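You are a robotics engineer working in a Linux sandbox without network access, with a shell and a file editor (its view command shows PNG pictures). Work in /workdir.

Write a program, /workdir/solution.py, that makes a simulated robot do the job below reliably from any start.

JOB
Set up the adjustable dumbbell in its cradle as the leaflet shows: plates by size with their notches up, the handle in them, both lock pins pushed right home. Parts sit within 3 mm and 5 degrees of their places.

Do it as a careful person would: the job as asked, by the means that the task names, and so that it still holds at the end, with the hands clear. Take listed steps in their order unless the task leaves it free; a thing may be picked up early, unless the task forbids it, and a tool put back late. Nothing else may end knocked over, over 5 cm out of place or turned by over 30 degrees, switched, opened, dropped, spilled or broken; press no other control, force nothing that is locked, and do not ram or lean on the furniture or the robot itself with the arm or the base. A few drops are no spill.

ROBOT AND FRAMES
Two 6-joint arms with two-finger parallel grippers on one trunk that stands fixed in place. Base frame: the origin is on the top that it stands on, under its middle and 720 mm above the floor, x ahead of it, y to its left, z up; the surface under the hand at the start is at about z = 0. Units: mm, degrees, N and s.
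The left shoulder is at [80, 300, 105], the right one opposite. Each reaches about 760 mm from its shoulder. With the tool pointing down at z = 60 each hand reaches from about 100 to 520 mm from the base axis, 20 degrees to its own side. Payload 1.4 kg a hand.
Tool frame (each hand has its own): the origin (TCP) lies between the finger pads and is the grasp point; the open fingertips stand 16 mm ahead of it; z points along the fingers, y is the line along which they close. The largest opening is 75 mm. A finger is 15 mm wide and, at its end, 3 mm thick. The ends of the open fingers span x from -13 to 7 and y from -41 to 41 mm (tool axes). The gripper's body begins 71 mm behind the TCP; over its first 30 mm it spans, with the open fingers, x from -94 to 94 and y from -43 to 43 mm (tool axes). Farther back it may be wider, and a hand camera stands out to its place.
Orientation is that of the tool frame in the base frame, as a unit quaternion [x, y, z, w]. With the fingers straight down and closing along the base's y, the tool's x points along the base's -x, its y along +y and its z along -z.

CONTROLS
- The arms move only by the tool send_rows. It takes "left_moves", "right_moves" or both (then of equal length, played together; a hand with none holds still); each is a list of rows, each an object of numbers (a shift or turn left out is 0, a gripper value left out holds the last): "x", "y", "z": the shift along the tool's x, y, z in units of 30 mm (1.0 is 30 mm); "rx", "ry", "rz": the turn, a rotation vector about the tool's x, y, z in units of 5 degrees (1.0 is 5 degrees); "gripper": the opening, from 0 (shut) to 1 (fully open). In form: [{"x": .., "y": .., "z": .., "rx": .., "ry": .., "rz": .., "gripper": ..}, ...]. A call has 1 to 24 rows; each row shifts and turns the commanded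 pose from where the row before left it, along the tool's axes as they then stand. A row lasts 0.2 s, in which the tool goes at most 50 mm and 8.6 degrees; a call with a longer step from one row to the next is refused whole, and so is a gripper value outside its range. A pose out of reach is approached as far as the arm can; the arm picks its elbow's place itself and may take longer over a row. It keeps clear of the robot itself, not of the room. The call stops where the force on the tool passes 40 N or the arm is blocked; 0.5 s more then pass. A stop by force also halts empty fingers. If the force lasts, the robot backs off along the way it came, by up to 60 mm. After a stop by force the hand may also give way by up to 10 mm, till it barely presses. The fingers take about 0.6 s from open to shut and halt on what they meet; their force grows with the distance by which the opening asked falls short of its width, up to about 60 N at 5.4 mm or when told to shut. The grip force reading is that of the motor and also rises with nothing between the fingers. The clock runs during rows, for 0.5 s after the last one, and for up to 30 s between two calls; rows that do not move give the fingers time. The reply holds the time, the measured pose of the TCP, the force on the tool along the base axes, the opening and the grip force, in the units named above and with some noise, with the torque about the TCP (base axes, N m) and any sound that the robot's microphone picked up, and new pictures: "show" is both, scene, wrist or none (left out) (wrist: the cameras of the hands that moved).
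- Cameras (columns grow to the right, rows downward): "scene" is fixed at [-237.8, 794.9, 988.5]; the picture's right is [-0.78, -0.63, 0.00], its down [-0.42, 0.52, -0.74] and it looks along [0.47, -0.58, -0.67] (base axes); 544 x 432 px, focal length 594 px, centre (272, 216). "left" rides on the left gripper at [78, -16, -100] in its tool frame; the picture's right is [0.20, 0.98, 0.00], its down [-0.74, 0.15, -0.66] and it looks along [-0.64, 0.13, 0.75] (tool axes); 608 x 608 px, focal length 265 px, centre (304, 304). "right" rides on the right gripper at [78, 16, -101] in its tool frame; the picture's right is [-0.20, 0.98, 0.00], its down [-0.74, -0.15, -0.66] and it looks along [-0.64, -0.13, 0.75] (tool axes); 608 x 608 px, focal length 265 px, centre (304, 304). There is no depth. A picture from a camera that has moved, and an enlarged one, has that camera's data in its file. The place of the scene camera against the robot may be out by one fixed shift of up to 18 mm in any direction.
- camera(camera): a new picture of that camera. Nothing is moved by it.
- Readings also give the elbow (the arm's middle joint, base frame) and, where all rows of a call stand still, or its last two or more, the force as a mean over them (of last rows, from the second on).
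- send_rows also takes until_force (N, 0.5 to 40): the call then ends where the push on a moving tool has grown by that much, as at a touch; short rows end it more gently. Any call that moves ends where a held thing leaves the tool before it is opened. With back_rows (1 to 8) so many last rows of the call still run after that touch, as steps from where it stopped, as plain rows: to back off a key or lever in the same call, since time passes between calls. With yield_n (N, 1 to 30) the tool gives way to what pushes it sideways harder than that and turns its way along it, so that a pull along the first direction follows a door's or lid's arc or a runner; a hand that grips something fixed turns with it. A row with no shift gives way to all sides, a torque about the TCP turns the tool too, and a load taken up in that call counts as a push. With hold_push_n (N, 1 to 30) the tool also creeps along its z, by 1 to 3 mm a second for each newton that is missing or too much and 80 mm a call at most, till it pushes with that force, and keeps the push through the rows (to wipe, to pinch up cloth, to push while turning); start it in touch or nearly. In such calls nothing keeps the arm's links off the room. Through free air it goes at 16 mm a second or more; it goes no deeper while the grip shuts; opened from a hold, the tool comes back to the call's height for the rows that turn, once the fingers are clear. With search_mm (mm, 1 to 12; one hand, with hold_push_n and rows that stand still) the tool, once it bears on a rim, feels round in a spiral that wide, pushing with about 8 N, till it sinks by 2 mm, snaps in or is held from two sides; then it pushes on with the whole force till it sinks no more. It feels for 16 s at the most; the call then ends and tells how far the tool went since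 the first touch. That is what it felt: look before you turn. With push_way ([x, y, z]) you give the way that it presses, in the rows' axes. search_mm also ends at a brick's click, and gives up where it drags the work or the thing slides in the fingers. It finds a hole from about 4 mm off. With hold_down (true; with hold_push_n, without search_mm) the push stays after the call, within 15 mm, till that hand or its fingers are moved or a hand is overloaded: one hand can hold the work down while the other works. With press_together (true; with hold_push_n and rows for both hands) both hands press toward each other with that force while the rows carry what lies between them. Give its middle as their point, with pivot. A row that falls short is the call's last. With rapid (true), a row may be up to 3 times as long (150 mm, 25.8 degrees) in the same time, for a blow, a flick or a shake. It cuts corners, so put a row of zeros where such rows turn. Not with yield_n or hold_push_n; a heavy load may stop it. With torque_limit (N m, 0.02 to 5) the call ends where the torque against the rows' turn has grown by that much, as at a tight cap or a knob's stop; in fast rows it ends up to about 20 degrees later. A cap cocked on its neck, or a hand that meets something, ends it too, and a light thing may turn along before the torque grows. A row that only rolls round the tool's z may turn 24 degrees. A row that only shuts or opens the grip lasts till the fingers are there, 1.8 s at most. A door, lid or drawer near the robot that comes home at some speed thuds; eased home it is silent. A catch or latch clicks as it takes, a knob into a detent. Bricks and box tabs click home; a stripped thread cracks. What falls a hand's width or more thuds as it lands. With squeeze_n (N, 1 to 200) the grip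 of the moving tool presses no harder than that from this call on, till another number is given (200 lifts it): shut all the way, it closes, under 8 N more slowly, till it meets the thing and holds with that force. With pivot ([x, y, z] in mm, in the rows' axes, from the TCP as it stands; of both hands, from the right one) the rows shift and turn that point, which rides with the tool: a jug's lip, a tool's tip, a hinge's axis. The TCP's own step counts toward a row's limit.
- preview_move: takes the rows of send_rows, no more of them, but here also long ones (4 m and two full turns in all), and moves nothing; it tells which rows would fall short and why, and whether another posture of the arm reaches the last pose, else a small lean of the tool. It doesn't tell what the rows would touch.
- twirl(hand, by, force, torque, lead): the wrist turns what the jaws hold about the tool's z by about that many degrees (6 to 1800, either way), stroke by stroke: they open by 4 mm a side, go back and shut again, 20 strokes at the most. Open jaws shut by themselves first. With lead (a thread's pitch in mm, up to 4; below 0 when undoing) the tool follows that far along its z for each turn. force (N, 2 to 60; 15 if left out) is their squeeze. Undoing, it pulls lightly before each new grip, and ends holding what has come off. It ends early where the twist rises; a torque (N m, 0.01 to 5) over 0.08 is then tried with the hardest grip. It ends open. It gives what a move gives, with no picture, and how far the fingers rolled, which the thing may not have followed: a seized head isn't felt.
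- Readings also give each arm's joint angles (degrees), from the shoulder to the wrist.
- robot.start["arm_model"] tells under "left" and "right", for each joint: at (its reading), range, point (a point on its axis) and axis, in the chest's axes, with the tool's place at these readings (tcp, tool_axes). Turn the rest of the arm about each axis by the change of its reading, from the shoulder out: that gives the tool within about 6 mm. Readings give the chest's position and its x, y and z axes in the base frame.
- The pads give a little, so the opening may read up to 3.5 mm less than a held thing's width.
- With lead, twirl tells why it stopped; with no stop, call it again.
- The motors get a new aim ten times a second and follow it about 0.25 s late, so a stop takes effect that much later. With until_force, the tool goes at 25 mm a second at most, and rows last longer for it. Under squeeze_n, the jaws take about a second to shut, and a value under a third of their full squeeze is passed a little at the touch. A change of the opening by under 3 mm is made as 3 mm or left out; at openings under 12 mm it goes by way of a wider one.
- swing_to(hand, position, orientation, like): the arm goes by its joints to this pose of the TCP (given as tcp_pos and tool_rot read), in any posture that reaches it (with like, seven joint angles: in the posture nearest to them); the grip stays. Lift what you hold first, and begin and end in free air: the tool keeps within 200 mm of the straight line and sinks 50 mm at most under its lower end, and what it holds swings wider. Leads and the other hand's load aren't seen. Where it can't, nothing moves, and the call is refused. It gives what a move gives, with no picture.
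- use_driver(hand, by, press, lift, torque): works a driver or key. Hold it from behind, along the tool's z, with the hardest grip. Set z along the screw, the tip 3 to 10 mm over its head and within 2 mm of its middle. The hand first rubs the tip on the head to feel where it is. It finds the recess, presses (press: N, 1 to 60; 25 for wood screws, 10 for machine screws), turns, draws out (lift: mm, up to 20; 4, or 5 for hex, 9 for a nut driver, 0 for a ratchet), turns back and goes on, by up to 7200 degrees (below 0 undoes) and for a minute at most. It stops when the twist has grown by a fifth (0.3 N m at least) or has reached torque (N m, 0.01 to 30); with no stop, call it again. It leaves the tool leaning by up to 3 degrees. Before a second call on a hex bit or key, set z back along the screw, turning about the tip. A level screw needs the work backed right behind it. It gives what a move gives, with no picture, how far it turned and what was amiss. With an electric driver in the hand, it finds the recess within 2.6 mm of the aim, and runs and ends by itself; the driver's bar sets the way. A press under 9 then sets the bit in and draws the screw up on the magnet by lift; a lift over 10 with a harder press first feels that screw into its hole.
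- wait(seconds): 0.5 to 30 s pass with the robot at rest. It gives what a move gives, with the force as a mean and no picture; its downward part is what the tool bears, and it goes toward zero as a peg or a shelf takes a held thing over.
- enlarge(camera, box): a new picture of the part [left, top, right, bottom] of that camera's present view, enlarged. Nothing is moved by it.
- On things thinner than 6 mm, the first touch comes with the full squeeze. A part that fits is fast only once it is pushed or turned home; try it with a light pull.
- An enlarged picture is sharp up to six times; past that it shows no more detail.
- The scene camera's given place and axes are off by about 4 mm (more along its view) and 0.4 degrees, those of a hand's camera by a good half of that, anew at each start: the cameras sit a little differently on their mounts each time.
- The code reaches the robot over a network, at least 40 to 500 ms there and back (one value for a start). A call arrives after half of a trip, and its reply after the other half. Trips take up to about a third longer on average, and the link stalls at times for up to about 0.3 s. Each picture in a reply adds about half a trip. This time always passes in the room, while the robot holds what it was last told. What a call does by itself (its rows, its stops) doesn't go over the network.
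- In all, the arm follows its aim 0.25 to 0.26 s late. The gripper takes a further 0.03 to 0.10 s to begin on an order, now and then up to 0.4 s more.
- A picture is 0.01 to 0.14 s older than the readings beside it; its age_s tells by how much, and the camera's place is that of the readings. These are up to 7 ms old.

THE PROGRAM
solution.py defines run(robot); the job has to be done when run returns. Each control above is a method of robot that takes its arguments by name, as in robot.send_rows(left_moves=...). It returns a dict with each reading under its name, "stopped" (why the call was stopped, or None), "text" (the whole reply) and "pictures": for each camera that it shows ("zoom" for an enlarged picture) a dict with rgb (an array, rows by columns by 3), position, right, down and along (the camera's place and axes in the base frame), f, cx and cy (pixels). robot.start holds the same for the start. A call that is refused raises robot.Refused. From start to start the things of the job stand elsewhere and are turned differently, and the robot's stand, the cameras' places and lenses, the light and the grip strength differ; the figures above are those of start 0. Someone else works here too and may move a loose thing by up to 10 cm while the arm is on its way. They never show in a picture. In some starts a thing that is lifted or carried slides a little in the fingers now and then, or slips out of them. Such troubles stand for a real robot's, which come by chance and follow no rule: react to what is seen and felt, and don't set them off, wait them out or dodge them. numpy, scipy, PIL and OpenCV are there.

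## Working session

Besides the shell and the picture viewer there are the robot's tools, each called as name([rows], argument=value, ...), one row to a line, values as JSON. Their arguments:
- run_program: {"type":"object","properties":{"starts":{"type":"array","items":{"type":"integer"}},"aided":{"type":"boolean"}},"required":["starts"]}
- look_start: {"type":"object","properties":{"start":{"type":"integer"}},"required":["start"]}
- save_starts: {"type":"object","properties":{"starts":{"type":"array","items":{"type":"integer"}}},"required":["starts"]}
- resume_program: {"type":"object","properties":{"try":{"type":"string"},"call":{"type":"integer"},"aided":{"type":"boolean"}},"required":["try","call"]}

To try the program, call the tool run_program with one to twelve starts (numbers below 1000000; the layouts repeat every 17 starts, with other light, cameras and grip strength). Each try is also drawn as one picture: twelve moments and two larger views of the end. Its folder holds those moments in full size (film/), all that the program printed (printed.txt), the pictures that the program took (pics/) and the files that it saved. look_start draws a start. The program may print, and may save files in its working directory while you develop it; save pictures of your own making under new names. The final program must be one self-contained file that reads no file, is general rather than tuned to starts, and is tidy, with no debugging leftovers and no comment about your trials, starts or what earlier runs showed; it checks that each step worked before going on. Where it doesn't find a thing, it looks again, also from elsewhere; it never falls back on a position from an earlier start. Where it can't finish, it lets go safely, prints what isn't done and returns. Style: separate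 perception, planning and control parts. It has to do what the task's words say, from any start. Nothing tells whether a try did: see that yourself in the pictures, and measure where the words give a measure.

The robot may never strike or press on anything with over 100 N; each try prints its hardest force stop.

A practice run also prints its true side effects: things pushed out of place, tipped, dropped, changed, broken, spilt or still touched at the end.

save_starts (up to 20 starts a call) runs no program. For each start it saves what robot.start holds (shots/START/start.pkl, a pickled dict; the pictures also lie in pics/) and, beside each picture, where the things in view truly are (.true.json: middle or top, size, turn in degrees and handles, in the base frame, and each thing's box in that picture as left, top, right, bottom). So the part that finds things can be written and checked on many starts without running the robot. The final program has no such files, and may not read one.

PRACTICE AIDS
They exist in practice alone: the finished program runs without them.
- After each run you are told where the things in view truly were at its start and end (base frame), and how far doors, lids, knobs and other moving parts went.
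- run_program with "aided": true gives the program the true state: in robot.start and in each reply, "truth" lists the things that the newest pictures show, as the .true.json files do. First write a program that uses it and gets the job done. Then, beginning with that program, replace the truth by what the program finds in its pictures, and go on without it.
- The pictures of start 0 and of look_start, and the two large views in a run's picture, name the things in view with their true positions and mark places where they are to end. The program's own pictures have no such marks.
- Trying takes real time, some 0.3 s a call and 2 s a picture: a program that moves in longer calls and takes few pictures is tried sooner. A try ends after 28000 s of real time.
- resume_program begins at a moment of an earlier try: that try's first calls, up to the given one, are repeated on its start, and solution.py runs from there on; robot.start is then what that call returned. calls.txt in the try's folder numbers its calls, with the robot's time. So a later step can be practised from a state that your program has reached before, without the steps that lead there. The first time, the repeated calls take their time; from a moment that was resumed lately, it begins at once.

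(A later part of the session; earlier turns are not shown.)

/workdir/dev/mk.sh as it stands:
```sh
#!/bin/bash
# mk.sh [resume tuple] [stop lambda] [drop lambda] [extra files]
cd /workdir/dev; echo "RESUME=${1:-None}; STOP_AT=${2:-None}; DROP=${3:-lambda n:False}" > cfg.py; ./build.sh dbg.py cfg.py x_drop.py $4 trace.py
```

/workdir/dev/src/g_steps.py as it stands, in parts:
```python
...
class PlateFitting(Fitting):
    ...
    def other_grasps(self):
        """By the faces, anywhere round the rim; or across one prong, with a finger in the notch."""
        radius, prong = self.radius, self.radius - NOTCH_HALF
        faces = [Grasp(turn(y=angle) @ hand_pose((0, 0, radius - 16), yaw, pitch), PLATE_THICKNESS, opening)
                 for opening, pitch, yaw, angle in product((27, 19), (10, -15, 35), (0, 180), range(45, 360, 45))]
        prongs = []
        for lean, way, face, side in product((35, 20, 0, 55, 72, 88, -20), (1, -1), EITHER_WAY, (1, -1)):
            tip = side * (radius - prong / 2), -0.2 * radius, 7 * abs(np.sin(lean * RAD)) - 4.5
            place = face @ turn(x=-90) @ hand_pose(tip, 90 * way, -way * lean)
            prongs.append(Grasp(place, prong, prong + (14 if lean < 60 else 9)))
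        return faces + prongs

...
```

```bash
cd /workdir/dev; cat src/e_control.py; cat t_plan.py x_drop.py trace.py dbg.py
```

```text
# ---------------------------------------------------------------------------------------------
# Control. Poses are given in the cradle's frame; each arm learns from its pictures of the
# cradle where it stands in that frame and by how much its joint readings are off.
# ---------------------------------------------------------------------------------------------

LEFT, RIGHT = 1, -1                                              # also the signs of the cradle's two ends
SIDE_NAMES = {LEFT: 'left', RIGHT: 'right'}
JOINTS = [0, 1, 3, 4, 5, 6]                                      # the readings that belong to a joint
FRICTION = np.array([0.3, 0.65, 0.62, 0.45, 0.52, 0.45])        # a moving joint's lag, degrees
STIFFNESS = np.array([80, 80, 80, 10, 10, 10]) * 1000 * RAD      # N mm for each degree
FULL_OPENING = 75.0
ROWS_PER_CALL = 24
LEAST_CRADLE_POINTS = 200                                        # a mere sliver of the cradle misleads

OFFSETS, MOUNT, STAND, PLAY = slice(0, 6), slice(6, 12), slice(12, 18), slice(18, 24)
CALIBRATION_SIGMA = np.r_[2, 2, 2, 5, 3, 3, 1.5, 1.5, 1.5, 0.2, 0.2, 0.2, 30, 30, 2, 0.2, 0.2, 10, [0.15] * 6]


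class Chain:
    """An arm's joints, as the robot describes them."""

    def __init__(self, model, chest):
        self.at = np.array(model['at'])[JOINTS]
        self.limits = np.array(model['range'])[JOINTS]
        self.points = apply(chest, np.array(model['point'])[JOINTS])
        axes = np.array(model['axis'])[JOINTS] @ chest[:3, :3].T
        self.axes = axes / np.linalg.norm(axes, axis=1)[:, None]
        self.home = chest @ pose(model['tcp'], Rotation.from_matrix(np.transpose(model['tool_axes'])).as_matrix())

    def forward(self, q):
        """The tool's pose, and its shift and turn for each degree of each joint."""
        turns = Rotation.from_rotvec(self.axes * (q - self.at)[:, None], degrees=True).as_matrix()
        T, points, axes = np.eye(4), [], []
        for point, axis, R in zip(self.points, self.axes, turns):
            points.append(apply(T, point))
            axes.append(T[:3, :3] @ axis)
            T = T @ pose(point - R @ point, R)
        T = T @ self.home
        return T, np.c_[np.cross(axes, T[:3, 3] - points) * RAD, axes].T

    def inverse(self, goal, q, limits=None):
        """Joint angles for a pose; at a limit the tool's position counts for more than its turn."""
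        low, high = (-np.inf, np.inf) if limits is None else limits.T
        weight = np.repeat([1, 0.4], 3)
        for _ in range(30):
            T, rates = self.forward(q)
            miss = weight * np.r_[goal[:3, 3] - T[:3, 3], to_twist(goal @ inv(T))[3:]]
            rates = weight[:, None] * rates
            wish = np.linalg.lstsq(rates, miss, rcond=1e-5)[0]
            step = np.clip(q + wish, low, high) - q
            free = np.abs(step - wish) < 1e-9
            step[free] = np.linalg.lstsq(rates[:, free], miss - rates[:, ~free] @ step[~free], rcond=1e-5)[0]
            q = np.clip(q + step / max(1, np.abs(step).max() / 20), low, high)
            if np.abs(step).max() < 1e-3:
                break
        return q


class Calibration:
    """A Kalman filter over joint offsets, the camera's mount, the arm's stand and the joints' play."""

    def __init__(self, chain, mount):
        self.chain, self.nominal_mount = chain, mount
        self.restart(np.eye(4))

    def restart(self, cradle):
        """Begins anew from a rough pose of the cradle in the base frame."""
        self.cradle, self.state, self.cov = cradle, np.zeros(24), np.diag(CALIBRATION_SIGMA ** 2)

    @property
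    def base(self):
        """The pose of the robot's base."""
        return inv(self.cradle @ from_twist(self.state[STAND]))

    @property
    def mount(self):
        return self.nominal_mount @ from_twist(self.state[MOUNT])

    def tool(self, q, state=None):
        x = self.state if state is None else state
        return inv(self.cradle @ from_twist(x[STAND])) @ self.chain.forward(q + x[OFFSETS] + x[PLAY])[0]

    def joints(self, tool, near):
        error = self.state[OFFSETS] + self.state[PLAY]
        limits = self.chain.limits + [4, -4] + error[:, None]
        return self.chain.inverse(self.cradle @ from_twist(self.state[STAND]) @ tool, near + error, limits) - error

    def camera(self, q, state=None):
        x = self.state if state is None else state
        return self.tool(q, x) @ self.nominal_mount @ from_twist(x[MOUNT])

    def rates(self, q, state):
        """The twist that the cradle seems to make in the picture for each number of the state."""
        here = self.camera(q, state)
        return np.array([to_twist(here @ inv(self.camera(q, state + d))) for d in np.eye(24) * 0.01]).T / 0.01

    def loosen(self, drift=0.03):
        """Forgets the play, which changes with each move, and lets the offsets drift."""
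        self.cov[PLAY, :] = self.cov[:, PLAY] = 0
        self.cov[PLAY, PLAY] = np.diag(CALIBRATION_SIGMA[PLAY] ** 2)
        self.cov[OFFSETS, OFFSETS] += np.eye(6) * drift ** 2

    def doubt(self, q):
        rates = self.rates(q, self.state)
        return rates @ self.cov @ rates.T

    def learn(self, q, fit):
        prior = self.state.copy()
        prior[PLAY] = 0
        x = prior
        for _ in range(3):
            rates = self.rates(q, x)
            gain = self.cov @ rates.T @ np.linalg.inv(rates @ self.cov @ rates.T + fit.cov)
            x = prior + gain @ (to_twist(self.camera(q, x) @ fit.pose) + rates @ (x - prior))
        self.state, self.cov = x, self.cov - gain @ rates @ self.cov

    def learn_pad_plane(self, seen):
        """A plate's middle, seen here from the camera, lies midway between the pads: that shows the mount."""
        def off_plane(x):
            return apply(self.nominal_mount @ from_twist(x[MOUNT]), seen)[1]
        miss = off_plane(self.state)
        rates = np.array([off_plane(self.state + d) - miss for d in np.eye(24) * 0.01]) / 0.01
        self.cov[MOUNT, MOUNT] += np.diag([0.1, 0.1, 0.1, 0, 0, 0]) ** 2
        gain = self.cov @ rates / (rates @ self.cov @ rates + 0.6 ** 2 + (miss / 2) ** 2)
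        self.state, self.cov = self.state - gain * miss, self.cov - np.outer(gain, rates @ self.cov)


def between(a, b, part):
    turned = to_twist(inv(a) @ b)[3:] * part
    return pose(a[:3, 3] + (b[:3, 3] - a[:3, 3]) * part, (a @ turn(*turned))[:3, :3])


def sample_path(stops, pace):
    """One pose for each row along straight lines through the stops, easing in and out."""
    steps = [to_twist(inv(a) @ b) for a, b in zip(stops, stops[1:])]
    marks = np.cumsum([0] + [max(np.linalg.norm(s[:3]), 5 * np.linalg.norm(s[3:]), 1e-3) for s in steps])
    count = int(np.ceil(marks[-1] / pace)) + 3
    speed = np.minimum(1, np.minimum((np.arange(count) + 1) / 2, (count - np.arange(count)) ** 2 / 12))
    places = np.interp(np.cumsum(speed) / speed.sum() * marks[-1], marks, np.arange(len(stops)))
    legs = np.minimum(places.astype(int), len(steps) - 1)
    return [between(stops[k], stops[k + 1], place - k) for k, place in zip(legs, places)]


class Arm:
    """Moves one hand. Its joints lag by their friction and sag under a load, so it aims past its goal."""

    def __init__(self, robot, sign):
        start, side = robot.start, SIDE_NAMES[sign]
        self.robot, self.sign, self.side = robot, sign, side
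        self.chain = Chain(start['arm_model'][side], pose(start['chest position'], np.transpose(start['chest axes'])))
        self.read(start)
        self.wide = View(start['pictures'][side])
        self.calibration = Calibration(self.chain, inv(self.chain.forward(self.q)[0]) @ self.wide.reported)
        self.aim, self.bias = self.q.copy(), np.zeros(6)
        self.bear()

    def read(self, reply):
        get = lambda name: reply[f'{self.side}_{name}']
        tcp = pose(get('tcp_pos'), Rotation.from_quat(get('tool_rot')).as_matrix())
        self.q = self.chain.inverse(tcp, np.array(get('joint angles'))[JOINTS])
        self.width, self.force = get('width'), np.array(get('contact_force'))
        beyond = f'{self.side} hand out of reach' in reply['text']
        self.stopped = reply['stopped'] or ('out of reach' if beyond else None)

    @property
    def tool(self):
        return self.calibration.tool(self.q)

    def bear(self, point=(0, 0, 0), force=(0, 0, 0)):
        """Notes the force that is to act on the hand from now on, at a point in the tool's frame."""
        self.load = np.array(point, float), self.calibration.cradle[:3, :3] @ force

    def sag(self, q):
        """How far the joints yield to the load."""
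        (T, rates), (point, force) = self.chain.forward(q), self.load
        return np.r_[force / RAD, np.cross(T[:3, :3] @ point, force)] @ rates / STIFFNESS

    def send(self, rows, **options):
        self.read(self.robot.send_rows(**{f'{self.side}_moves': rows}, **options))

    def move(self, *stops, pace=25.0, opening=None, free=True, **options):
        """Goes through the stops; returns False if the robot stopped it. A free move touches nothing."""
        begin, q = self.q, self.q
        lean = np.clip((self.aim - self.bias + self.sag(q) - q) / FRICTION, -1, 1)
        aims = []
        for tool in sample_path([self.tool, *stops], pace):
            ahead = self.calibration.joints(tool, q)
            lean = np.clip(lean + (ahead - q) / 0.02, -1, 1)
            q = ahead
            aims.append(np.clip(q + self.bias - self.sag(q) + FRICTION * lean, *(self.chain.limits + [1, -1]).T))
        if not self.follow(aims, opening, **options):
            return False
        if free:
            slack = self.aim + self.sag(self.q) - self.q
            sliding = (np.abs(self.q - begin) > 0.15) & (np.abs(lean) == 1)
            self.bias += np.where(sliding, 0.6 * (slack - FRICTION * lean - self.bias), 0)
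            self.bias = np.clip(self.bias, slack - 1.2 * FRICTION, slack + 1.2 * FRICTION)
        return True

    def follow(self, aims, opening=None, **options):
        rows, T = [], self.chain.forward(self.aim)[0]
        for aim in aims:
            goal = self.chain.forward(aim)[0]
            whole = to_twist(inv(T) @ goal)
            pieces = int(max(np.linalg.norm(whole[:3]) / 48, np.linalg.norm(whole[3:]) / 8.2)) + 1
            for piece in range(pieces, 0, -1):
                ahead = between(T, goal, 1 / piece)
                twist = to_twist(inv(T) @ ahead) / np.repeat([30, 5], 3)
                rows.append(dict(zip(('x', 'y', 'z', 'rx', 'ry', 'rz'), twist.tolist())))
                T = ahead
        if opening is not None:
            rows[0]['gripper'] = opening / FULL_OPENING
        for k in range(0, len(rows), ROWS_PER_CALL):
            self.send(rows[k:k + ROWS_PER_CALL], **options)
            if self.stopped:
                self.aim, self.bias = self.q - self.sag(self.q), np.zeros(6)
                return False
        self.aim = aims[-1]
        return True

    def solve(self, tool):
        """Joint angles for a pose, or for the nearest one within the joints' limits."""
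        return self.calibration.joints(tool, self.chain.at)

    def reaches(self, tool):
        return np.abs(to_twist(inv(tool) @ self.calibration.tool(self.solve(tool)))).max() < 0.5

    def way(self, start, goal):
        """Stops along a straight line, with the hand turning the way that its joints allow."""
        count = int(angle_between(start, goal) // 40) * 3
        joints = np.linspace(self.solve(start), self.solve(goal), count + 2)[1:-1]
        places = np.linspace(start[:3, 3], goal[:3, 3], count + 2)[1:-1]
        return [start, *[pose(p, self.calibration.tool(q)[:3, :3]) for p, q in zip(places, joints)], goal]

    def relax(self):
        """Takes back the push that the arm has built up against whatever it touches."""
        rest = self.q + self.bias - self.sag(self.q)
        self.follow([(self.aim + rest) / 2, rest, rest])

    def grip(self, opening, squeeze=200):
        self.send([{'gripper': opening / FULL_OPENING}], squeeze_n=squeeze)

    def look(self, points=None):
        """A new picture, with the hand's own fingers noted in it; enlarged round the points if any are given."""
        if points is None:
            view = self.wide = View(self.robot.camera(camera=self.side)['pictures'][self.side])
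        else:
            size = self.wide.size
            px = np.clip(self.wide.pixels(apply(inv(self.calibration.camera(self.q)), points)), 0, size)
            half = int(np.clip(np.ptp(px, axis=0).max() / 2 + 10, 55, size.min() / 2))
            middle = np.clip((px.min(0) + px.max(0)) / 2, half, size - half).astype(int)
            box = np.r_[middle - half, middle + half].tolist()
            view = View(self.robot.enlarge(camera=self.side, box=box)['pictures']['zoom'])
        self.q = self.chain.inverse(view.reported @ inv(self.calibration.nominal_mount), self.q)
        self.calibration.loosen()
        self.place_view(view)
        return view

    def place_view(self, view):
        view.pose, view.doubt = self.calibration.camera(self.q), self.calibration.doubt(self.q)
        view.add_hand(inv(self.calibration.mount), self.width)

    def orient(self, view, cradle, others=(), least=0.3):
        """Corrects the calibration and the view's pose by the cradle; returns whether it showed."""
        others = seen_from(view, others)
        if len(visible_edges(view, cradle, inv(view.pose), others, 3.0).points) < LEAST_CRADLE_POINTS:
            return False
        for _ in range(2):
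            fit = locate(view, cradle, inv(view.pose), 2 * view.doubt, others, 0.62)
            if fit.support >= least:
                self.calibration.learn(self.q, fit)
                self.place_view(view)
                return True
            self.calibration.loosen(0.4)
            self.place_view(view)
        return False

    @property
    def fingers(self):
        return finger_bodies(self.tool, self.width)
from show import *
import time
def mkwork(run,n):
    calls,st=pickle.load(open(f'../runs/{run}/calls.pkl','rb'));key,d=state_at(run,n+1)
    w=object.__new__(Workplace);w.arms={};w.hold=None;w.lost=[];w.busy=set()
    for e,x in d['arms'].items():
        a=object.__new__(Arm);a.sign=e;a.side=SIDE_NAMES[e];a.chain=Chain(st['arm_model'][a.side],pose(st['chest position'],np.transpose(st['chest axes'])))
        a.calibration=c=Calibration(a.chain,x[2]);c.state,c.cov,c.nominal_mount,c.cradle=x[:4];w.arms[e]=a;a.width=75
        a.q=a.solve(hand_pose((-20,e*170,230),-60*e,55,20))
    K={k.name:k for k in [HANDLE,PIN,*PLATES.values()]}
    w.cradle=Shape(d['pieces']);w.holders=[(RACK_CELL,T) for T in d['holders']];w.loose=[]
    for nm,T,s,l in d['loose']:
        t=Thing(K[nm],T);t.strayed=s;(w.lost if l else w.loose).append(t)
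    return w
def desc(f,g):
    k=f.other_grasps.index(g)
    return ('face',list(product((27, 19), (10, -15, 35), (0, 180), range(45, 360, 45)))[k]) if k<84 else ('prong',list(product((35, 20, 0, 55, 72, 88, -20), (1, -1), (0,1), (1, -1)))[k-84])
if __name__=='__main__':
    for run,n,T in(('022_start114',39,from_twist([112.1,116.2,5,-29.6,-109.9,107.1])),('022_start113',50,from_twist([106.4,207.3,62,-17,0,0]))):
        w=mkwork(run,n);t=[t for t in w.loose if t.strayed][0];t.pose=T;f=PlateFitting(w,'red',1,5);a=w.arms[1];t0=time.time()
        print([(x.kind.colour,x.pose[:3,3].round()) for x in w.loose])
        R=[(w.room(a,t,g,t.pose),desc(f,g)) for g in f.other_grasps];print(time.time()-t0)
        for r in sorted(R,reverse=True)[:8]: print('  ',round(r[0],1),r[1])
        t0=time.time()
        try: g,rest=w.plan_regrasp(a,t,f.other_grasps,f.rests());print(desc(f,g),to_twist(rest).round(),time.time()-t0)
        except Trouble as e: print(e,time.time()-t0)
    g=f.other_grasps[84];print('tool z in plate',g.pose[:3,2],'tool x',g.pose[:3,0],'tip',apply(g.pose,[0,0,16]))
# dev only: lets go of things on purpose to practise the recovery
import random as _rd
_lift=PlateFitting.lift
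def _lift2(s):
    if getattr(s,'dropped',0) or not DROP(s.name): return _lift(s)
    s.dropped=1;g=_rd.Random(s.name+str(s.work.arms[1].calibration.nominal_mount[0,3].round(3)))
    here=s.thing.pose;z=g.uniform(here[2,3]+40,s.carrying_height);T=at_height(here,z)
    k=(z-here[2,3])/100
    s.work.carry(shift(z=25)@here,shift(g.uniform(-12,12)*k,g.uniform(-7,7)*k,0)@T@turn(y=g.uniform(-25,15)*k,x=g.uniform(-4,4)*k),pace=20)
    log('DROP',robot.n,tw(s.thing.pose).round());s.arm.grip(16);robot.wait(seconds=1);s.work.go(s.arm,shift(z=40)@s.arm.tool,shift(z=41)@s.arm.tool) if 0 else None
    h=s.work.hold;s.work.hold=None;s.arm.bear();s.work.lose(h.thing,'was dropped on purpose')
PlateFitting.lift=_lift2
# dev-only tracing
import time as _time,traceback as _tb
_run=run;_t0=_time.time();TR={}
def _wrap(o,name,after):
    f=getattr(o,name) if not isinstance(o,dict) else o[name]
    def g(*a,**k):
        r=f(*a,**k);after(r,*a,**k);return r
    if isinstance(o,dict): o[name]=g
    else: setattr(o,name,g)
NAMES={'red':'small','blue':'medium','black':'large','orange':'dumbbell handle','yellow':'lock pin'}
def _C():
    if 'C' not in TR:
        b=inv(TR['work'].arms[1].calibration.base)[:3,3]
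        if b[0]<100: return np.zeros(3)
        TR['C']=np.array([350,min((-20,-70,-120),key=lambda y:abs(y-b[1])),0.])
    return TR['C']
def _truth(shape,T):
    col=shape.pieces[0][1]
    if col not in NAMES or not robot.truth: return ''
    p=apply(T,[0,-37,0]) if col=='yellow' else T[:3,3]
    t=robot.near(NAMES[col],p+_C())
    return '' if not t else 'true-est %s y%s t%s'%((np.subtract(t['centre'],_C())-p).round(1),t.get('yaw'),t.get('tilt'))
_loc=locate
def locate(view,shape,*a,**k):
    f=_loc(view,shape,*a,**k);TR['fit']=f;TR['tried']=shape.pieces[0][1]=='grey';return f
def _sight(f,view,shape,guess,*a,**k):
    log('  sight',robot.n,shape.pieces[0][1],'%.2f'%f.support,f.count,tw(f.pose).round(1),_truth(shape,f.pose))
    TR['views'][-1][3].append((shape.pieces[0][1],f.pose,f.support))
_wrap(globals(),'sight',_sight)
def _look(v,a,*z): TR['views'].append([robot.n,a.side,(v.pose,a.width,a.calibration.mount),[]])
_wrap(Arm,'look',_look)
def _ori(r,a,v,*x,**k):
    log('  orient',robot.n,a.side[0],'%.2f'%TR['fit'].support,TR['fit'].count,'' if r else 'FAILED') if r or TR.pop('tried',0) else None;TR['tried']=0;TR['views'][-1][2]=(v.pose,a.width,a.calibration.mount)
_wrap(Arm,'orient',_ori)
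def _mv(ok,a,*s,**k):
    g=s[-1];log('  go',robot.n,a.side[0],g[:3,3].round(),'err',np.r_[a.tool[:3,3]-g[:3,3],tw(a.tool@inv(g))[3:]].round(1),'F',a.force,'w',a.width,'' if ok else 'STOPPED %s q %s'%(a.stopped,a.q.round()))
    if not ok: log(robot.last['text'][:300])
    for l in robot.last['text'].split('\n'):
        if 'sound' in l or 'heard' in l: log('   ',l)
_wrap(Arm,'move',_mv)
_wrap(Arm,'grip',lambda r,a,o,*x,**k:log('  grip',robot.n,o,a.width,[l for l in robot.last['text'].split('\n') if 'sound' in l or 'heard' in l] or ''))
_wrap(globals(),'find_all',lambda r,v,kind,*a:log(' found',kind.name,[tw(T).round().tolist() for T in r]))
def _stray(r,views,kind,near,known): log(' stray',robot.n,kind.name,len(views),None if r is None else (tw(r).round(1),'normal',r[:3,1].round(2),'up',r[:3,2].round(2),_truth(kind.shape,r)))
_wrap(globals(),'find_stray',_stray)
_wrap(Workplace,'plan_rest',lambda r,w,a,t,gs,rs:log(' plan',len(gs),'grasp',tw(r[0].pose).round(),r[0].width,'tool',tw(r[0].tool(t.pose)).round(),'rest',tw(r[1]).round()))
_att=attempt
def attempt(rb,action):
    step=action.__self__;work=TR['work']
    key=getattr(step,'name','clear')+('' if action.__name__!='abandon' else ' abandon')
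    if TR.get('skip') and key!=TR['skip']: return True
    if TR.get('skip') and TR.get('thing') is not None: step.thing=TR['thing'];work.hold and setattr(work.hold,'grasp',step.grasp)
    TR['skip']=None
    if STOP_AT and STOP_AT(key): raise Halt()
    def st():
        log('==',key,'call',robot.n,'t',robot.last.get('time'),'real %.0f'%(_time.time()-_t0))
        TR['states'][robot.n]=(key,_dump(work,step));TR['step']=step
        try: action()
        except Trouble as t: log('TROUBLE',robot.n,t);raise
    return _att(rb,st)
class Halt(Exception): pass
def _dump(w,step):
    h=w.hold;al=w.loose+w.lost;t=getattr(step,'thing',None)
    return pickle.dumps(dict(arms={e:(a.calibration.state,a.calibration.cov,a.calibration.nominal_mount,a.calibration.cradle,a.aim,a.bias,a.load) for e,a in w.arms.items()},
      pieces=w.cradle.pieces,loose=[(t.kind.name,t.pose,t.strayed,t in w.lost) for t in al],holders=[T for _,T in w.holders],thing=al.index(t) if t in al else None,busy=[a.side for a in w.busy],hold=h and (h.arm.side,al.index(h.thing),h.inhand)))
_init=Workplace.__init__
def _winit(w,r):
    _init(w,r);TR['work']=w
    if RESUME:
        key,d=pickle.load(open('/workdir/runs/%s/trace.pkl'%RESUME[0],'rb'))['states'][RESUME[1]];d=pickle.loads(d);TR['skip']=key;robot.n=RESUME[1]
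        if not isinstance(key,str):
            TR['skip']='seat a %s plate in slot %d of the %s end'%(key[1][0],key[1][2]+1,SIDE_NAMES[key[1][1]]) if key[0]=='seat_plate' else 'lay the handle in the plates' if key[0]=='seat_handle' else 'push the %s lock pin home'%SIDE_NAMES[key[1][0]]
            d['holders']=[at_height(levelled(T),0) for n,T in d['loose'] if 'plate' in n];d['loose']=[(n,T,False,False) for n,T in d['loose']];d['thing']=None
        for e,x in d['arms'].items():
            a=w.arms[e];c=a.calibration;c.state,c.cov,c.nominal_mount,c.cradle,a.aim,a.bias,a.load=x
        K={k.name:k for k in [HANDLE,PIN,*PLATES.values()]};A={a.side:a for a in w.arms.values()}
        w.cradle=Shape(d['pieces']);w.busy={A[s] for s in d['busy']};w.holders=[(RACK_CELL,T) for T in d['holders']];al=[]
        for n,T,s,l in d['loose']:
            t=Thing(K[n],T);t.strayed=s;al.append(t);(w.lost if l else w.loose).append(t)
        TR['thing']=None if d['thing'] is None else al[d['thing']]
        if d['hold']:
            s,k,H=d['hold'][:3];w.hold=Hold(A[s],al[k],Grasp(None,0,0));w.hold.inhand=H
Workplace.__init__=_winit
def run(r):
    global robot
    robot=Rec(r);TR.update(views=[],states={})
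    if RESUME: full_start(robot);robot.n=0
    try: _run(robot)
    except Halt: print('halted')
    except Exception: log(_tb.format_exc());raise
    finally:
        robot.save();pickle.dump(dict(views=TR['views'],states=TR['states']),open('trace.pkl','wb'))
        for a in TR['work'].arms.values(): log('cal',a.calibration.state[:18].round(1))
        log('END calls',robot.n,'t',robot.last.get('time'),'real %.0f'%(_time.time()-_t0))
import pickle,time as _time
np.set_printoptions(precision=2,suppress=True,linewidth=220)
LOG=open('log.txt','w')
def log(*a): print(*a,file=LOG,flush=True)
_N=[0]
def snap(view,bodies,tag='',s=1):
    img=cv2.resize(np.uint8(255*(view.rgb[:,:,::-1]/255.)**.7),None,fx=s,fy=s,interpolation=cv2.INTER_CUBIC)
    for k,(sh,T) in enumerate(bodies):
        col=[(0,255,0),(0,255,255),(255,0,255)][min(k,2)]
        for u in view.pixels(apply(T,visible_edges(view,sh,T,bodies[:k]+bodies[k+1:],4).points)): cv2.circle(img,tuple(int(x) for x in ((u+.5)*s-.5)*16),9,col,-1,cv2.LINE_AA,4)
    _N[0]+=1;cv2.putText(img,tag,(4,600*s),0,.5,(0,255,255));cv2.imwrite('s%03d.jpg'%_N[0],img,[1,92])
def tw(T): return to_twist(T)
def truths(reply,name):
    t=reply.get('truth') or []
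    if isinstance(t,dict): t=t.get('things',[])
    return [x for x in t if name in x['name']]
class Rec:
    """records calls"""
    def __init__(s,robot):
        s.r=robot;s.start=robot.start;s.Refused=robot.Refused;s.calls=[];s.last=robot.start;s.truth=robot.start.get('truth');s.n=0
    def __getattr__(s,name):
        f=getattr(s.r,name)
        def g(**k):
            o=f(**k);s.n+=1;s.last=o
            if o.get('pictures'): s.truth=o.get('truth')
            s.calls.append((s.n,name,k,{a:b for a,b in o.items() if a not in('pictures','text')},s.note));return o
        return g
    note=None
    def save(s): pickle.dump((s.calls,{a:b for a,b in s.start.items() if a!='pictures'}),open('calls.pkl','wb'))
    def near(s,name,p):
        t=truths({'truth':s.truth},name)
        if not t: return None
        t=min(t,key=lambda t:np.linalg.norm(np.subtract(t['centre'],p)));return t
def full_start(robot):
    st=dict(robot.start);st['pictures']=dict(st.get('pictures') or {})
    for h in('left','right'):
        if h not in st['pictures']: st['pictures'][h]=robot.camera(camera=h)['pictures'][h]
    robot.start=st
```

```bash
cd /workdir/dev; cat src/c_vision.py src/d_finding.py
```

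```text
# ---------------------------------------------------------------------------------------------
# Perception: fitting shapes to the edges in a picture.
# ---------------------------------------------------------------------------------------------

Edges = namedtuple('Edges', 'points directions contrast')    # in the shape's own frame
Fit = namedtuple('Fit', 'pose cov support count')             # pose in the camera's frame


class View:
    """One picture with its camera's data."""

    def __init__(self, picture):
        self.rgb = np.ascontiguousarray(picture['rgb'])
        self.f = float(picture['f'])
        self.centre = np.array([picture['cx'], picture['cy']], float) - 0.5
        axes = np.c_[picture['right'], picture['down'], picture['along']]
        self.reported = pose(picture['position'], Rotation.from_matrix(axes).as_matrix())
        self.size = np.array(self.rgb.shape[1::-1])
        self.pose, self.doubt = self.reported, np.zeros((6, 6))     # the camera's place, once it is better known
        self.fingers, self.shares = [], None
        self.free = np.ones(self.rgb.shape[:2], bool)
        self.tone = np.log(cv2.GaussianBlur(self.rgb.astype(np.float32), (0, 0), 0.7) + 12)

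    def pixels(self, points):
        return points[..., :2] / np.maximum(points[..., 2:], 1e-3) * self.f + self.centre

    def rays(self, pixels):
        return np.c_[(pixels - self.centre) / self.f, np.ones(len(pixels))]

    def across(self, points, directions):
        """Unit vectors in the picture at right angles to the edges."""
        along = self.pixels(points + 0.1 * directions) - self.pixels(points)
        along /= np.linalg.norm(along, axis=-1, keepdims=True) + 1e-12
        return along[..., ::-1] * [-1, 1]

    def sees(self, points):
        px = self.pixels(points)
        inside = (points[:, 2] > 20) & (px > 4).all(1) & (px < self.size - 5).all(1)
        inside[inside] = self.free[px[inside, 1].astype(int), px[inside, 0].astype(int)]
        return inside

    def cover(self, *point_sets, margin=1):
        """The part of the picture that the hulls of these sets of points cover."""
        mask = np.zeros(self.free.shape, np.uint8)
        for points in point_sets:
            hull = cv2.convexHull(np.int32(np.clip(self.pixels(points), -5000, 5000)))
            cv2.fillConvexPoly(mask, hull, 1)
            cv2.polylines(mask, [hull], True, 1, 2 * margin)
        return mask > 0

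    def outline(self, bodies, margin, colours=COLOURS):
        """The part of the picture that these bodies cover with their pieces of these colours."""
        pieces = [apply(T, corners) for shape, T in bodies for corners, colour in shape.pieces if colour in colours]
        return self.cover(*[corners for corners in pieces if corners[:, 2].min() > 10], margin=margin)

    def add_hand(self, tool, opening):
        """Notes the fingers and rules out their body; tool is the tool's pose in the camera's frame."""
        self.fingers = finger_bodies(tool, opening)
        body = [(x, y, z) for x in (-94, 0) for y in (-80, 80) for z in (-55, -120)]
        self.free &= ~self.cover(apply(tool, body), margin=5)

    def dull(self, points):
        """Within this hull, darkens all that stands out from a plain ground, so that glints make no edges."""
        ground = np.log(cv2.medianBlur(self.rgb, 61).astype(np.float32) + 12)
        strange = np.clip(np.linalg.norm(self.tone - ground, axis=2) / 0.15 - 0.4, 0, 1) * self.cover(points)
        self.tone += strange[..., None] * (ground - 0.5 - self.tone)


def seen_from(view, bodies):
    return [(shape, inv(view.pose) @ T) for shape, T in bodies]


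def read_at(image, pixels):
    px = pixels.astype(np.float32)
    return cv2.remap(image, px[..., 0], px[..., 1], cv2.INTER_LINEAR, borderMode=cv2.BORDER_REPLICATE)


def trace_bodies(bodies, rays):
    depth, normal = np.full(len(rays), np.inf), np.zeros((len(rays), 3))
    tone = np.tile(np.log(COLOURS['table']), (len(rays), 1))
    ways = rays / np.linalg.norm(rays, axis=1)[:, None]
    for shape, T in bodies:
        passing = np.flatnonzero(np.linalg.norm(np.cross(ways, apply(T, shape.middle)), axis=1) < shape.radius)
        if len(passing):
            d, n, t = shape.trace(T, rays[passing])
            nearer = d < depth[passing]
            hit = passing[nearer]
            depth[hit], normal[hit], tone[hit] = d[nearer], n[nearer], t[nearer]
    return depth, normal, tone


def visible_edges(view, shape, T, others, spacing):
    """The edge points that should show, each with the step in tone expected across it."""
    points, directions = shape.edge_points(spacing)
    bodies = [(shape, T), *others, *view.fingers]
    P = apply(T, points)
    stretch = np.linalg.norm(np.cross(P, directions @ T[:3, :3].T), axis=1) / np.linalg.norm(P, axis=1)
    keep = np.flatnonzero(view.sees(P) & (np.arange(len(P)) * 0.618 % 1 < 1.2 * stretch))     # evenly in the picture
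    P = apply(T, points[keep])
    front = trace_bodies(bodies, P / P[:, 2:])[0] > P[:, 2] - 0.3
    keep, P = keep[front], P[front]
    across = view.across(P, directions[keep] @ T[:3, :3].T)
    up = -view.reported[:3, :3].T @ [0, 0, -1]
    tones, clear = [], np.ones(len(P), bool)
    for side in (-1, 1):
        rays = view.rays(view.pixels(P) + side * across * 0.25 * view.f / P[:, 2:])
        depth, normal, tone = trace_bodies(bodies, rays)
        behind = np.minimum(depth - P[:, 2], 15)
        adjoining = np.abs(((rays * (P[:, 2] + behind)[:, None] - P) * normal).sum(1)) < 0.05
        behind[adjoining & np.isfinite(depth)] = 0
        light = np.where(np.isfinite(depth), 0.35 * (normal @ up) - 0.015 * np.maximum(behind - 2, 0), 0.35)
        tones.append(tone + light[:, None])
        clear &= behind > -3
    contrast = tones[1] - tones[0]
    clear &= np.linalg.norm(contrast, axis=1) > 0.25
    return Edges(points[keep[clear]], directions[keep[clear]], contrast[clear])


def nearest_edges(view, edges, T, reach):
    """For each edge point: the offset to the picture's edge, its weight and its rate with T's twist."""
    P = apply(T, edges.points)
    across = view.across(P, edges.directions @ T[:3, :3].T)
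    steps = np.arange(-reach - 1.5, reach + 1.6, 0.5)
    line = view.pixels(P)[:, None] + steps[:, None] * across[:, None]
    along = (across[:, ::-1] * [1, -1])[:, None]
    profile = sum(read_at(view.tone, line + k * along) for k in (-1.5, 0, 1.5)) / 3
    way = edges.contrast / np.linalg.norm(edges.contrast, axis=1)[:, None]
    profile = np.einsum('nkc,nc->nk', profile, way)
    slope, steps = profile[:, 2:] - profile[:, :-2], steps[1:-1]
    inner = slope[:, 1:-1]
    peaks = (inner >= slope[:, :-2]) & (inner > slope[:, 2:]) & (inner > 0)
    merit = np.where(peaks, inner * np.exp(-(steps[1:-1] / reach) ** 2), 0)
    row, best = np.arange(len(P)), merit.argmax(1) + 1
    a, b, c = slope[row, best - 1], slope[row, best], slope[row, best + 1]
    offset = steps[best] + 0.25 * np.clip((a - c) / np.minimum(a - 2 * b + c, -1e-6), -1, 1)
    weight = np.where(merit.max(1) > 0, np.clip((b - 0.02) / 0.08, 0, 1), 0)
    pull = np.c_[across, -(across * P[:, :2]).sum(1) / P[:, 2]] * view.f / P[:, 2:] @ T[:3, :3]
    return offset, weight, np.c_[pull, np.cross(edges.points, pull) * RAD]


EDGE_NOISE = 2.0     # px; far above a single point's scatter, as neighbours err together


def refine(view, shape, T, prior, cov, others, reaches, spacing=3.0):
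    """Pulls the pose T onto the picture's edges, held by the prior pose and its covariance."""
    hold = np.linalg.inv(cov)
    for k, reach in enumerate(reaches):
        if k % 2 == 0:
            edges = visible_edges(view, shape, T, others, spacing)
        if len(edges.points) < 12:
            return Fit(T, cov, 0.0, 0)
        offset, weight, rate = nearest_edges(view, edges, T, reach)
        away, step = to_twist(inv(prior) @ T), np.zeros(6)
        for _ in range(6):
            w = weight / (1 + ((offset - rate @ step) / (0.4 * reach)) ** 2) ** 2 / EDGE_NOISE ** 2
            information = rate.T @ (rate * w[:, None]) + hold
            step = np.linalg.solve(information, rate.T @ (w * offset) - hold @ away)
        T = T @ from_twist(step)
    support = np.mean(weight * np.exp(-((offset - rate @ step) / 1.2) ** 2))
    return Fit(T, np.linalg.inv(information), float(support), len(offset))


def search(view, edges, T, cov, rng, keep):
    """Poses drawn round T, bred on ever sharper pictures; returns the best few that differ."""
    root = np.linalg.cholesky(cov)
    P = apply(T, edges.points)
    across = view.across(P, edges.directions @ T[:3, :3].T)
    strength = np.linalg.norm(edges.contrast, axis=1)
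    rate = nearest_edges(view, edges, T, 1)[2] @ root
    reach = np.sqrt((rate ** 2).sum(1).mean())
    stiffness = rate.T @ rate / len(rate)
    draws = rng.standard_normal((6000, 6)) * 1.2
    for blur in [b for b in (16, 11, 8, 5.5, 4, 2.8) if b < reach / 2] + [2, 1.4]:
        odds = strength ** (3 if blur > 3 else 1)
        use = rng.choice(len(P), 140, p=odds / odds.sum())
        twists = draws @ root.T
        turned = Rotation.from_rotvec(twists[:, 3:], degrees=True).as_matrix()
        moved = edges.points[use] @ turned.transpose(0, 2, 1) + twists[:, None, :3]
        px = view.pixels(apply(T, moved))
        image = cv2.GaussianBlur(view.tone, (0, 0), 0.6 * blur)
        step = read_at(image, px + 0.8 * blur * across[use]) - read_at(image, px - 0.8 * blur * across[use])
        along = np.einsum('pnc,nc->pn', step, edges.contrast[use] / strength[use, None])
        astray = np.sqrt(np.maximum((step ** 2).sum(2) - along ** 2, 0))
        inside = ((px > 0) & (px < view.size)).all(2)
        agreement = np.tanh(2 * (along - 0.7 * astray) / strength[use]) * inside
        merit = agreement.mean(1) - 0.004 * (draws ** 2).sum(1)
        best = draws[np.argsort(-merit)[:60]]
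        jitter = np.linalg.cholesky(np.linalg.inv(stiffness / (0.7 * blur) ** 2 + 4 * np.eye(6)))
        draws = np.vstack([best, best[rng.integers(60, size=2400)] + rng.standard_normal((2400, 6)) @ jitter.T])
    chosen = []
    for draw in best:
        if all((draw - other) @ stiffness @ (draw - other) > 9 for other in chosen):
            chosen.append(draw)
    return [T @ from_twist(root @ draw) for draw in chosen[:keep]]


def locate(view, shape, prior, cov, others=(), enough=0.6, tries=2):
    """Where a shape lies in the camera's frame, given a prior pose and the covariance of its twist."""
    best = refine(view, shape, prior, prior, cov, others, (5, 4, 3, 2, 2))
    rng = np.random.default_rng(0)
    for _ in range(tries):
        if best.support >= enough:
            break
        edges = visible_edges(view, shape, prior, others, 3.0)
        if len(edges.points) < 12:
            break
        for start in search(view, edges, prior, cov, rng, 3):
            fit = refine(view, shape, start, prior, cov, others, (5, 4, 3, 3, 2, 2))
            best = max(best, fit, key=lambda f: f.support)
    return best


def sight(view, shape, guess, cov, others=(), enough=0.5):
    """Like locate, but all poses are given in the frame that the view's pose is given in."""
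    fit = locate(view, shape, inv(view.pose) @ guess, cov, seen_from(view, others), enough)
    return fit._replace(pose=view.pose @ fit.pose)
# ---------------------------------------------------------------------------------------------
# Perception: finding things anywhere on the bench by their colours and outlines.
# ---------------------------------------------------------------------------------------------

# How each colour shows against the bench, in log tones: lightness and its spread, tint (r, g, b) and its spread.
LOOKS = dict(table=(-0.1, 0.3, (-0.01, 0, 0.01), 0.04), wood=(-1.0, 0.5, (0.16, -0.01, -0.15), 0.07),
             grey=(-0.85, 0.4, (-0.095, -0.03, 0.125), 0.045), black=(-1.35, 0.35, (-0.06, -0.03, 0.09), 0.05),
             steel=(-0.3, 0.35, (-0.1, -0.02, 0.12), 0.04), red=(-1.1, 0.45, (0.5, -0.3, -0.2), 0.14),
             blue=(-1.1, 0.45, (-0.44, -0.12, 0.56), 0.12), orange=(-0.75, 0.3, (0.7, -0.05, -0.65), 0.12),
             yellow=(-0.6, 0.3, (0.47, 0.33, -0.8), 0.16))
NEUTRALS = ('grey', 'black', 'steel')


def ground_tone(view):
    """The tone of the bench, taken from the lighter part of what lies below the camera."""
    pixels = np.indices(view.free.shape)[::-1, ::4, ::4].reshape(2, -1).T
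    rays = view.rays(pixels)
    downward = rays @ view.reported[2, :3] < -0.45 * np.linalg.norm(rays, axis=1)
    tones = view.tone[::4, ::4].reshape(-1, 3)[downward & view.free[::4, ::4].ravel()]
    light = tones.mean(1)
    return np.median(tones[(light >= np.percentile(light, 60)) & (light <= np.percentile(light, 90))], axis=0)


def colour_shares(view):
    """For each colour, a map of how likely each pixel is to show it."""
    tone = view.tone - ground_tone(view)
    light = tone.mean(2)
    tint = tone - light[..., None]
    odds = {colour: np.exp(-((light - mean) / sigma) ** 2 / 2 - ((tint - hue) ** 2).sum(2) / blur ** 2 / 2) / blur
            for colour, (mean, sigma, hue, blur) in LOOKS.items()}
    total = sum(odds.values()) + 0.1
    shares = {colour: share / total for colour, share in odds.items()}
    neutral = sum(shares[colour] for colour in NEUTRALS)
    return dict(shares, grey=neutral, steel=neutral, black=shares['black'] + 0.8 * shares['grey'])


class Evidence:
    """Maps of what speaks for (1) or against (-1) each colour of a kind; 0 where something known is in the way."""

    def __init__(self, view, kind, known, may_hide=False):
        view.shares = shares = view.shares or colour_shares(view)
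        self.view, self.kind, self.maps = view, kind, {}
        clear = view.free & ~view.outline(view.fingers, 6)
        doubtful = may_hide and view.outline(seen_from(view, known), 1)
        for colour in {colour for _, colour in kind.blocks.pieces}:
            taken = view.outline(seen_from(view, known), 1, NEUTRALS if colour in NEUTRALS else [colour])
            against = np.where(doubtful, 0.12, 0.4) * (1 - shares[colour]) + 0.6 * shares['table']
            self.maps[colour] = np.float32((shares[colour] * ~taken - against) * clear)

    def nearby(self, places):
        """How much of the kind's main colour shows round each of these places."""
        points = apply(inv(self.view.pose), places)
        px = np.clip(self.view.pixels(points), 0, self.view.size - 1).astype(int)
        share = cv2.blur(np.maximum(self.maps[self.kind.colour], 0), (31, 31))
        return share[px[:, 1], px[:, 0]] * self.view.sees(points)

    def sampled(self, poses):
        """A quick measure for many poses: the mean evidence at points within the thing."""
        points, colours = self.kind.blocks.inner_points
        points = apply(inv(self.view.pose) @ poses, points)
        px = self.view.pixels(points)
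        inside = ((px > 0) & (px < self.view.size - 1)).all(2) & (points[..., 2] > 20)
        values = np.zeros(inside.shape, np.float32)
        for colour, evidence in self.maps.items():
            values[:, colours == colour] = read_at(evidence, px[:, colours == colour])
        return (values * inside).mean(1)

    def summed(self, poses):
        """For each pose, the sum of the evidence within the thing's outline, and that outline's area."""
        poses, sums, areas = inv(self.view.pose) @ poses, np.zeros(len(poses)), np.zeros(len(poses))
        for colour, evidence in self.maps.items():
            pieces = [np.int32(np.clip(self.view.pixels(apply(poses, corners)), -3000, 3000) + 0.5)
                      for corners, shade in self.kind.blocks.pieces if shade == colour]
            corners = np.concatenate(pieces, axis=1)
            low, high = np.maximum(corners.min(1), 0), np.minimum(corners.max(1) + 1, self.view.size)
            for k in np.flatnonzero((high > low).all(1)):
                patch = evidence[low[k, 1]:high[k, 1], low[k, 0]:high[k, 0]]
                mask = np.zeros(patch.shape, np.uint8)
                for piece in pieces:
                    cv2.fillConvexPoly(mask, cv2.convexHull(piece[k] - low[k]), 1)
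                area = cv2.countNonZero(mask)
                sums[k] += cv2.mean(patch, mask)[0] * area
                areas[k] += area
        return sums, areas

    def mean(self, T):
        total, area = self.summed(T[None])
        return total[0] / max(area[0], 1)


def breed(merit_of, poses, sigmas, rounds=8, brood=160):
    """Improves on the poses by ever smaller random shifts and turns (along the bench's axes); returns the best."""
    rng, merit = np.random.default_rng(0), merit_of(poses)
    for k in range(rounds):
        best = np.argsort(-merit)[:max(3, 16 - 2 * k)]
        parents = poses[rng.choice(best, brood)]
        steps = rng.standard_normal((brood, 6)) * sigmas * 0.78 ** k * (rng.random((brood, 6)) < 0.7)
        children = from_twist(steps * [0, 0, 0, 1, 1, 1]) @ parents
        children[:, :3, 3] = parents[:, :3, 3] + steps[:, :3]
        poses, merit = np.concatenate([poses[best], children]), np.r_[merit[best], merit_of(children)]
    return poses[merit.argmax()]


def likely_poses(evidence, places, count):
    """The best few resting poses of a kind, starting from the given places on the bench."""
    kind = evidence.kind
    places = np.c_[places, np.full(len(places), kind.height)]
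    places = places[evidence.nearby(places) > 0.06][:30000]
    if not len(places):
        return []
    yaws = [yaw for yaw in np.arange(-180, 180, 7.5) if np.allclose(kind.plainest(turn(z=yaw)), turn(z=yaw))]
    poses = np.array([from_twist(np.c_[places, np.tile([0, 0, yaw], (len(places), 1))]) for yaw in yaws])
    fitting = np.array([evidence.sampled(turned) for turned in poses])
    poses, fitting = poses[fitting > 0.1], fitting[fitting > 0.1]
    found = []
    while len(found) < count and len(poses):
        near = np.linalg.norm(poses[:, :2, 3] - poses[fitting.argmax(), :2, 3], axis=1) < kind.shape.radius * 0.7
        starts = poses[near][np.argsort(-fitting[near])[:300]]
        found.append(breed(lambda tried: evidence.summed(tried)[0], starts, [7, 7, 0, 0, 0, 7]))
        poses, fitting = poses[~near], fitting[~near]
    return sorted(found, key=lambda T: -evidence.summed(T[None])[0][0])


def confirm(evidence, guess, known, tilt=1.0):
    """The thing's pose if its edges and its colours bear the guess out, else None."""
    if evidence.mean(guess) < 0.12:
        return None
    view = evidence.view
    cov = carried(inv(guess), view.doubt) + spread(3, 3, 2.5, tilt, tilt, 3)
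    fit = sight(view, evidence.kind.shape, guess, cov, known, enough=0.4)
    return fit.pose if fit.support > 0.33 and fit.count > 25 and evidence.mean(fit.pose) > 0.15 else None


def find_near(view, kind, guess, slack, known, strayed):
    """The pose of a thing that should lie about at the guess, or None. One that has strayed may be tilted."""
    evidence = Evidence(view, kind, known, strayed)
    guess = breed(lambda tried: evidence.summed(tried)[0], guess[None], [slack, slack, 0, 0, 0, 0.7 * slack], 6, 100)
    return confirm(evidence, guess, known, 3.0 if strayed else 1.0)


def find_all(view, kind, places, known):
    """Poses of things of a kind that rest on the bench in view, other than the known bodies."""
    known, found = list(known), []
    for guess in likely_poses(Evidence(view, kind, known), places, 5):
        place = confirm(Evidence(view, kind, known), guess, known)
        if place is not None:
            found.append(place)
            known.append((kind.shape, place))
    return found


STRAY_PLACES = np.mgrid[-300:301:10, -300:301:10, 5:130:10].reshape(3, -1).T.astype(float)


def mean_evidence(evidences, T):
    """How well several views together bear out a pose, and the thing's area in each."""
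    sums, areas = np.hstack([evidence.summed(T[None]) for evidence in evidences])
    return sums.sum() / max(areas.sum(), 1), areas


def likely_stray(evidences, places, odds):
    """The pose, turned in any way, that fits the colours in all views best near these places."""
    kind, rng = evidences[0].kind, np.random.default_rng(0)
    hull = kind.shape.corners[ConvexHull(kind.shape.corners).vertices]

    def unburied(poses):
        poses[:, 2, 3] -= np.minimum(apply(poses, hull)[..., 2].min(1), 0)
        return poses

    def quick(poses):
        return sum(evidence.sampled(unburied(poses)) for evidence in evidences)

    def exact(poses):
        return sum(evidence.summed(unburied(poses))[0] for evidence in evidences)

    turns = Rotation.from_quat(rng.standard_normal((8000, 4))).as_rotvec(degrees=True)
    poses = from_twist(np.c_[rng.choice(places, len(turns), p=odds / odds.sum()), turns])
    guess = breed(quick, poses, np.repeat([10, 14], 3), 8, 1500)
    guess = breed(exact, guess @ EIGHT_ROLLS, np.repeat([7, 10], 3))
    return breed(exact, guess @ EIGHT_ROLLS, np.repeat([3, 4], 3), 6, 100)


def confirm_stray(evidences, place, known):
    """The pose as the edges in the best views give it, if two of them and the colours bear it out; else None."""
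    kind, cov, witnesses = evidences[0].kind, spread(4, 5), 0
    for k in np.argsort(mean_evidence(evidences, place)[1])[-3:]:
        doubt = carried(inv(place), evidences[k].view.doubt)
        fit = sight(evidences[k].view, kind.shape, place, cov + doubt, known, enough=0.4)
        if fit.support > 0.3 and fit.count > 25:
            place, cov, witnesses = fit.pose, fit.cov + doubt + spread(1, 1), witnesses + 1
    if witnesses < 2 or mean_evidence(evidences, place)[0] < 0.2:
        return None
    return shift(z=max(0, -lowest([(kind.shape, place)]))) @ kind.plainest(place)


def find_stray(views, kind, near, known):
    """The pose of a thing that may lie in any way round a place, or None."""
    evidences = [Evidence(view, kind, known, True) for view in views]
    places = STRAY_PLACES + [near[0], near[1], 0]
    votes = np.sort([evidence.nearby(places) for evidence in evidences], axis=0)[:-1].sum(0)
    for _ in range(3):
        if votes.max() > 0.1:
            close = np.linalg.norm(places - places[votes.argmax()], axis=1) < 50
            place = confirm_stray(evidences, likely_stray(evidences, places[close], votes[close] ** 2), known)
            if place is not None:
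                return place
            votes[close] = 0
    return None
```

```bash
cd /workdir/dev; export OMP_NUM_THREADS=1 OPENBLAS_NUM_THREADS=1; sed -i 's/hand_pose(tip, 90 \* way, -way \* lean)/hand_pose(tip, 90 * way, way * lean)/' src/g_steps.py; ./mk.sh; cat show.py | head -40; python3 -W ignore t_plan.py; awk 'length>120 {print FILENAME": "FNR}' src/*.py
```

```text
"""show.py run cols scale crop call..."""
from core import *
import re,os
KIND={k.colour:k for k in[HANDLE,PIN,*PLATES.values()]}
def getview(run,n):
    tr=pickle.load(open(f'../runs/{run}/trace.pkl','rb'));fs=[f for f in sorted(glob.glob(f'../runs/{run}/pics/*.png'),key=lambda f:int(os.path.basename(f).split('_')[0])) if re.search(r'(left|right|zoom).*png',f)]
    fs=fs[len(fs)-len(tr['views']):];k=[v[0] for v in tr['views']].index(n);_,side,(P,w,M),fits=tr['views'][k]
    v=View(loadpic(fs[k]));v.pose=P;v.add_hand(inv(M),w);v.fits=fits;v.file=fs[k];v.doubt=spread(.7,.15);v.mount=M;v.width=w;return v
if __name__=='__main__':
    run=sys.argv[1];cols=int(sys.argv[2]);s=float(sys.argv[3]);crop=eval(sys.argv[4]);ims=[]
    for n in sys.argv[5:]:
        v=getview(run,int(n));im=cv2.resize(np.uint8(255*(v.rgb[:,:,::-1]/255.)**.7),None,fx=s,fy=s,interpolation=cv2.INTER_CUBIC)
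        if v.fits:
            c,T,_=max(v.fits,key=lambda f:f[2]);draw(v,KIND[c].shape,inv(v.pose)@T,img=im,s=s)
        im=im[int(crop[1]*s):int(crop[3]*s),int(crop[0]*s):int(crop[2]*s)].copy();cv2.putText(im,n,(4,16),0,.55,(0,255,255));ims.append(im)
    ims+=[ims[0]*0]*(-len(ims)%cols);cv2.imwrite('/tmp/a.png',np.vstack([np.hstack(ims[k:k+cols]) for k in range(0,len(ims),cols)]))
_TR={}
def truth_at(run,n):
    if run not in _TR: _TR[run]=pickle.load(open(f'../runs/{run}/calls.pkl','rb'))[0]
    t=[c for c in _TR[run] if c[0]==n][0][3]['truth'];return t['things'] if isinstance(t,dict) else t
def state_at(run,n):
    st=pickle.load(open(f'../runs/{run}/trace.pkl','rb'))['states'];k=max(k for k in st if k<n);return st[k][0],pickle.loads(st[k][1])
def resized(v,s):
    p=dict(rgb=cv2.resize(v.rgb,None,fx=s,fy=s,interpolation=cv2.INTER_AREA),position=v.reported[:3,3],right=v.reported[:3,0],down=v.reported[:3,1],along=v.reported[:3,2]);s=p['rgb'].shape[0]/v.rgb.shape[0]
    p.update(f=v.f*s,cx=(v.centre[0]+.5)*s,cy=(v.centre[1]+.5)*s);w=View(p);w.pose,w.doubt,w.fits=v.pose,v.doubt,v.fits;w.add_hand(inv(v.mount),v.width);return w
[('red', array([107., 294.,  45.])), ('blue', array([107., 256.,  50.])), ('blue', array([107., 370.,  49.])), ('black', array([107., 217.,  55.])), ('black', array([107., 333.,  55.])), ('red', array([112., 116.,   5.]))]
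0.09917283058166504
   -4.0 ('prong', (20, 1, 1, -1))
   -7.7 ('prong', (0, 1, 1, -1))
   -7.7 ('prong', (0, -1, 1, -1))
   -8.4 ('prong', (20, -1, 1, -1))
   -8.4 ('prong', (35, -1, 1, -1))
   -31.7 ('prong', (-20, -1, 1, -1))
   -inf ('prong', (88, 1, 1, 1))
   -inf ('prong', (88, 1, 1, -1))
there is no way to take the red plate and put it down 0.17551970481872559
[('red', array([104., 294.,  44.])), ('blue', array([107., 370.,  49.])), ('blue', array([106., 255.,  51.])), ('black', array([107., 218.,  56.])), ('black', array([107., 333.,  55.])), ('red', array([106., 207.,  62.]))]
0.3146538734436035
   2.5 ('face', (27, -15, 0, 315))
   1.5 ('face', (27, 10, 0, 315))
   -1.3 ('face', (19, -15, 0, 315))
   -2.3 ('face', (19, 10, 0, 315))
   -3.4 ('prong', (88, 1, 1, 1))
   -3.9 ('prong', (88, 1, 0, -1))
   -3.9 ('prong', (88, -1, 0, -1))
   -4.0 ('prong', (88, 1, 0, 1))
('face', (27, 10, 0, 315)) [-10. 265.  40.   0.   0.   0.] 0.3569068908691406
tool z in plate [ 0.   -0.82 -0.57] tool x [-0.   -0.57  0.82] tip [26.   -0.48  8.  ]
src/g_steps.py: 422
```

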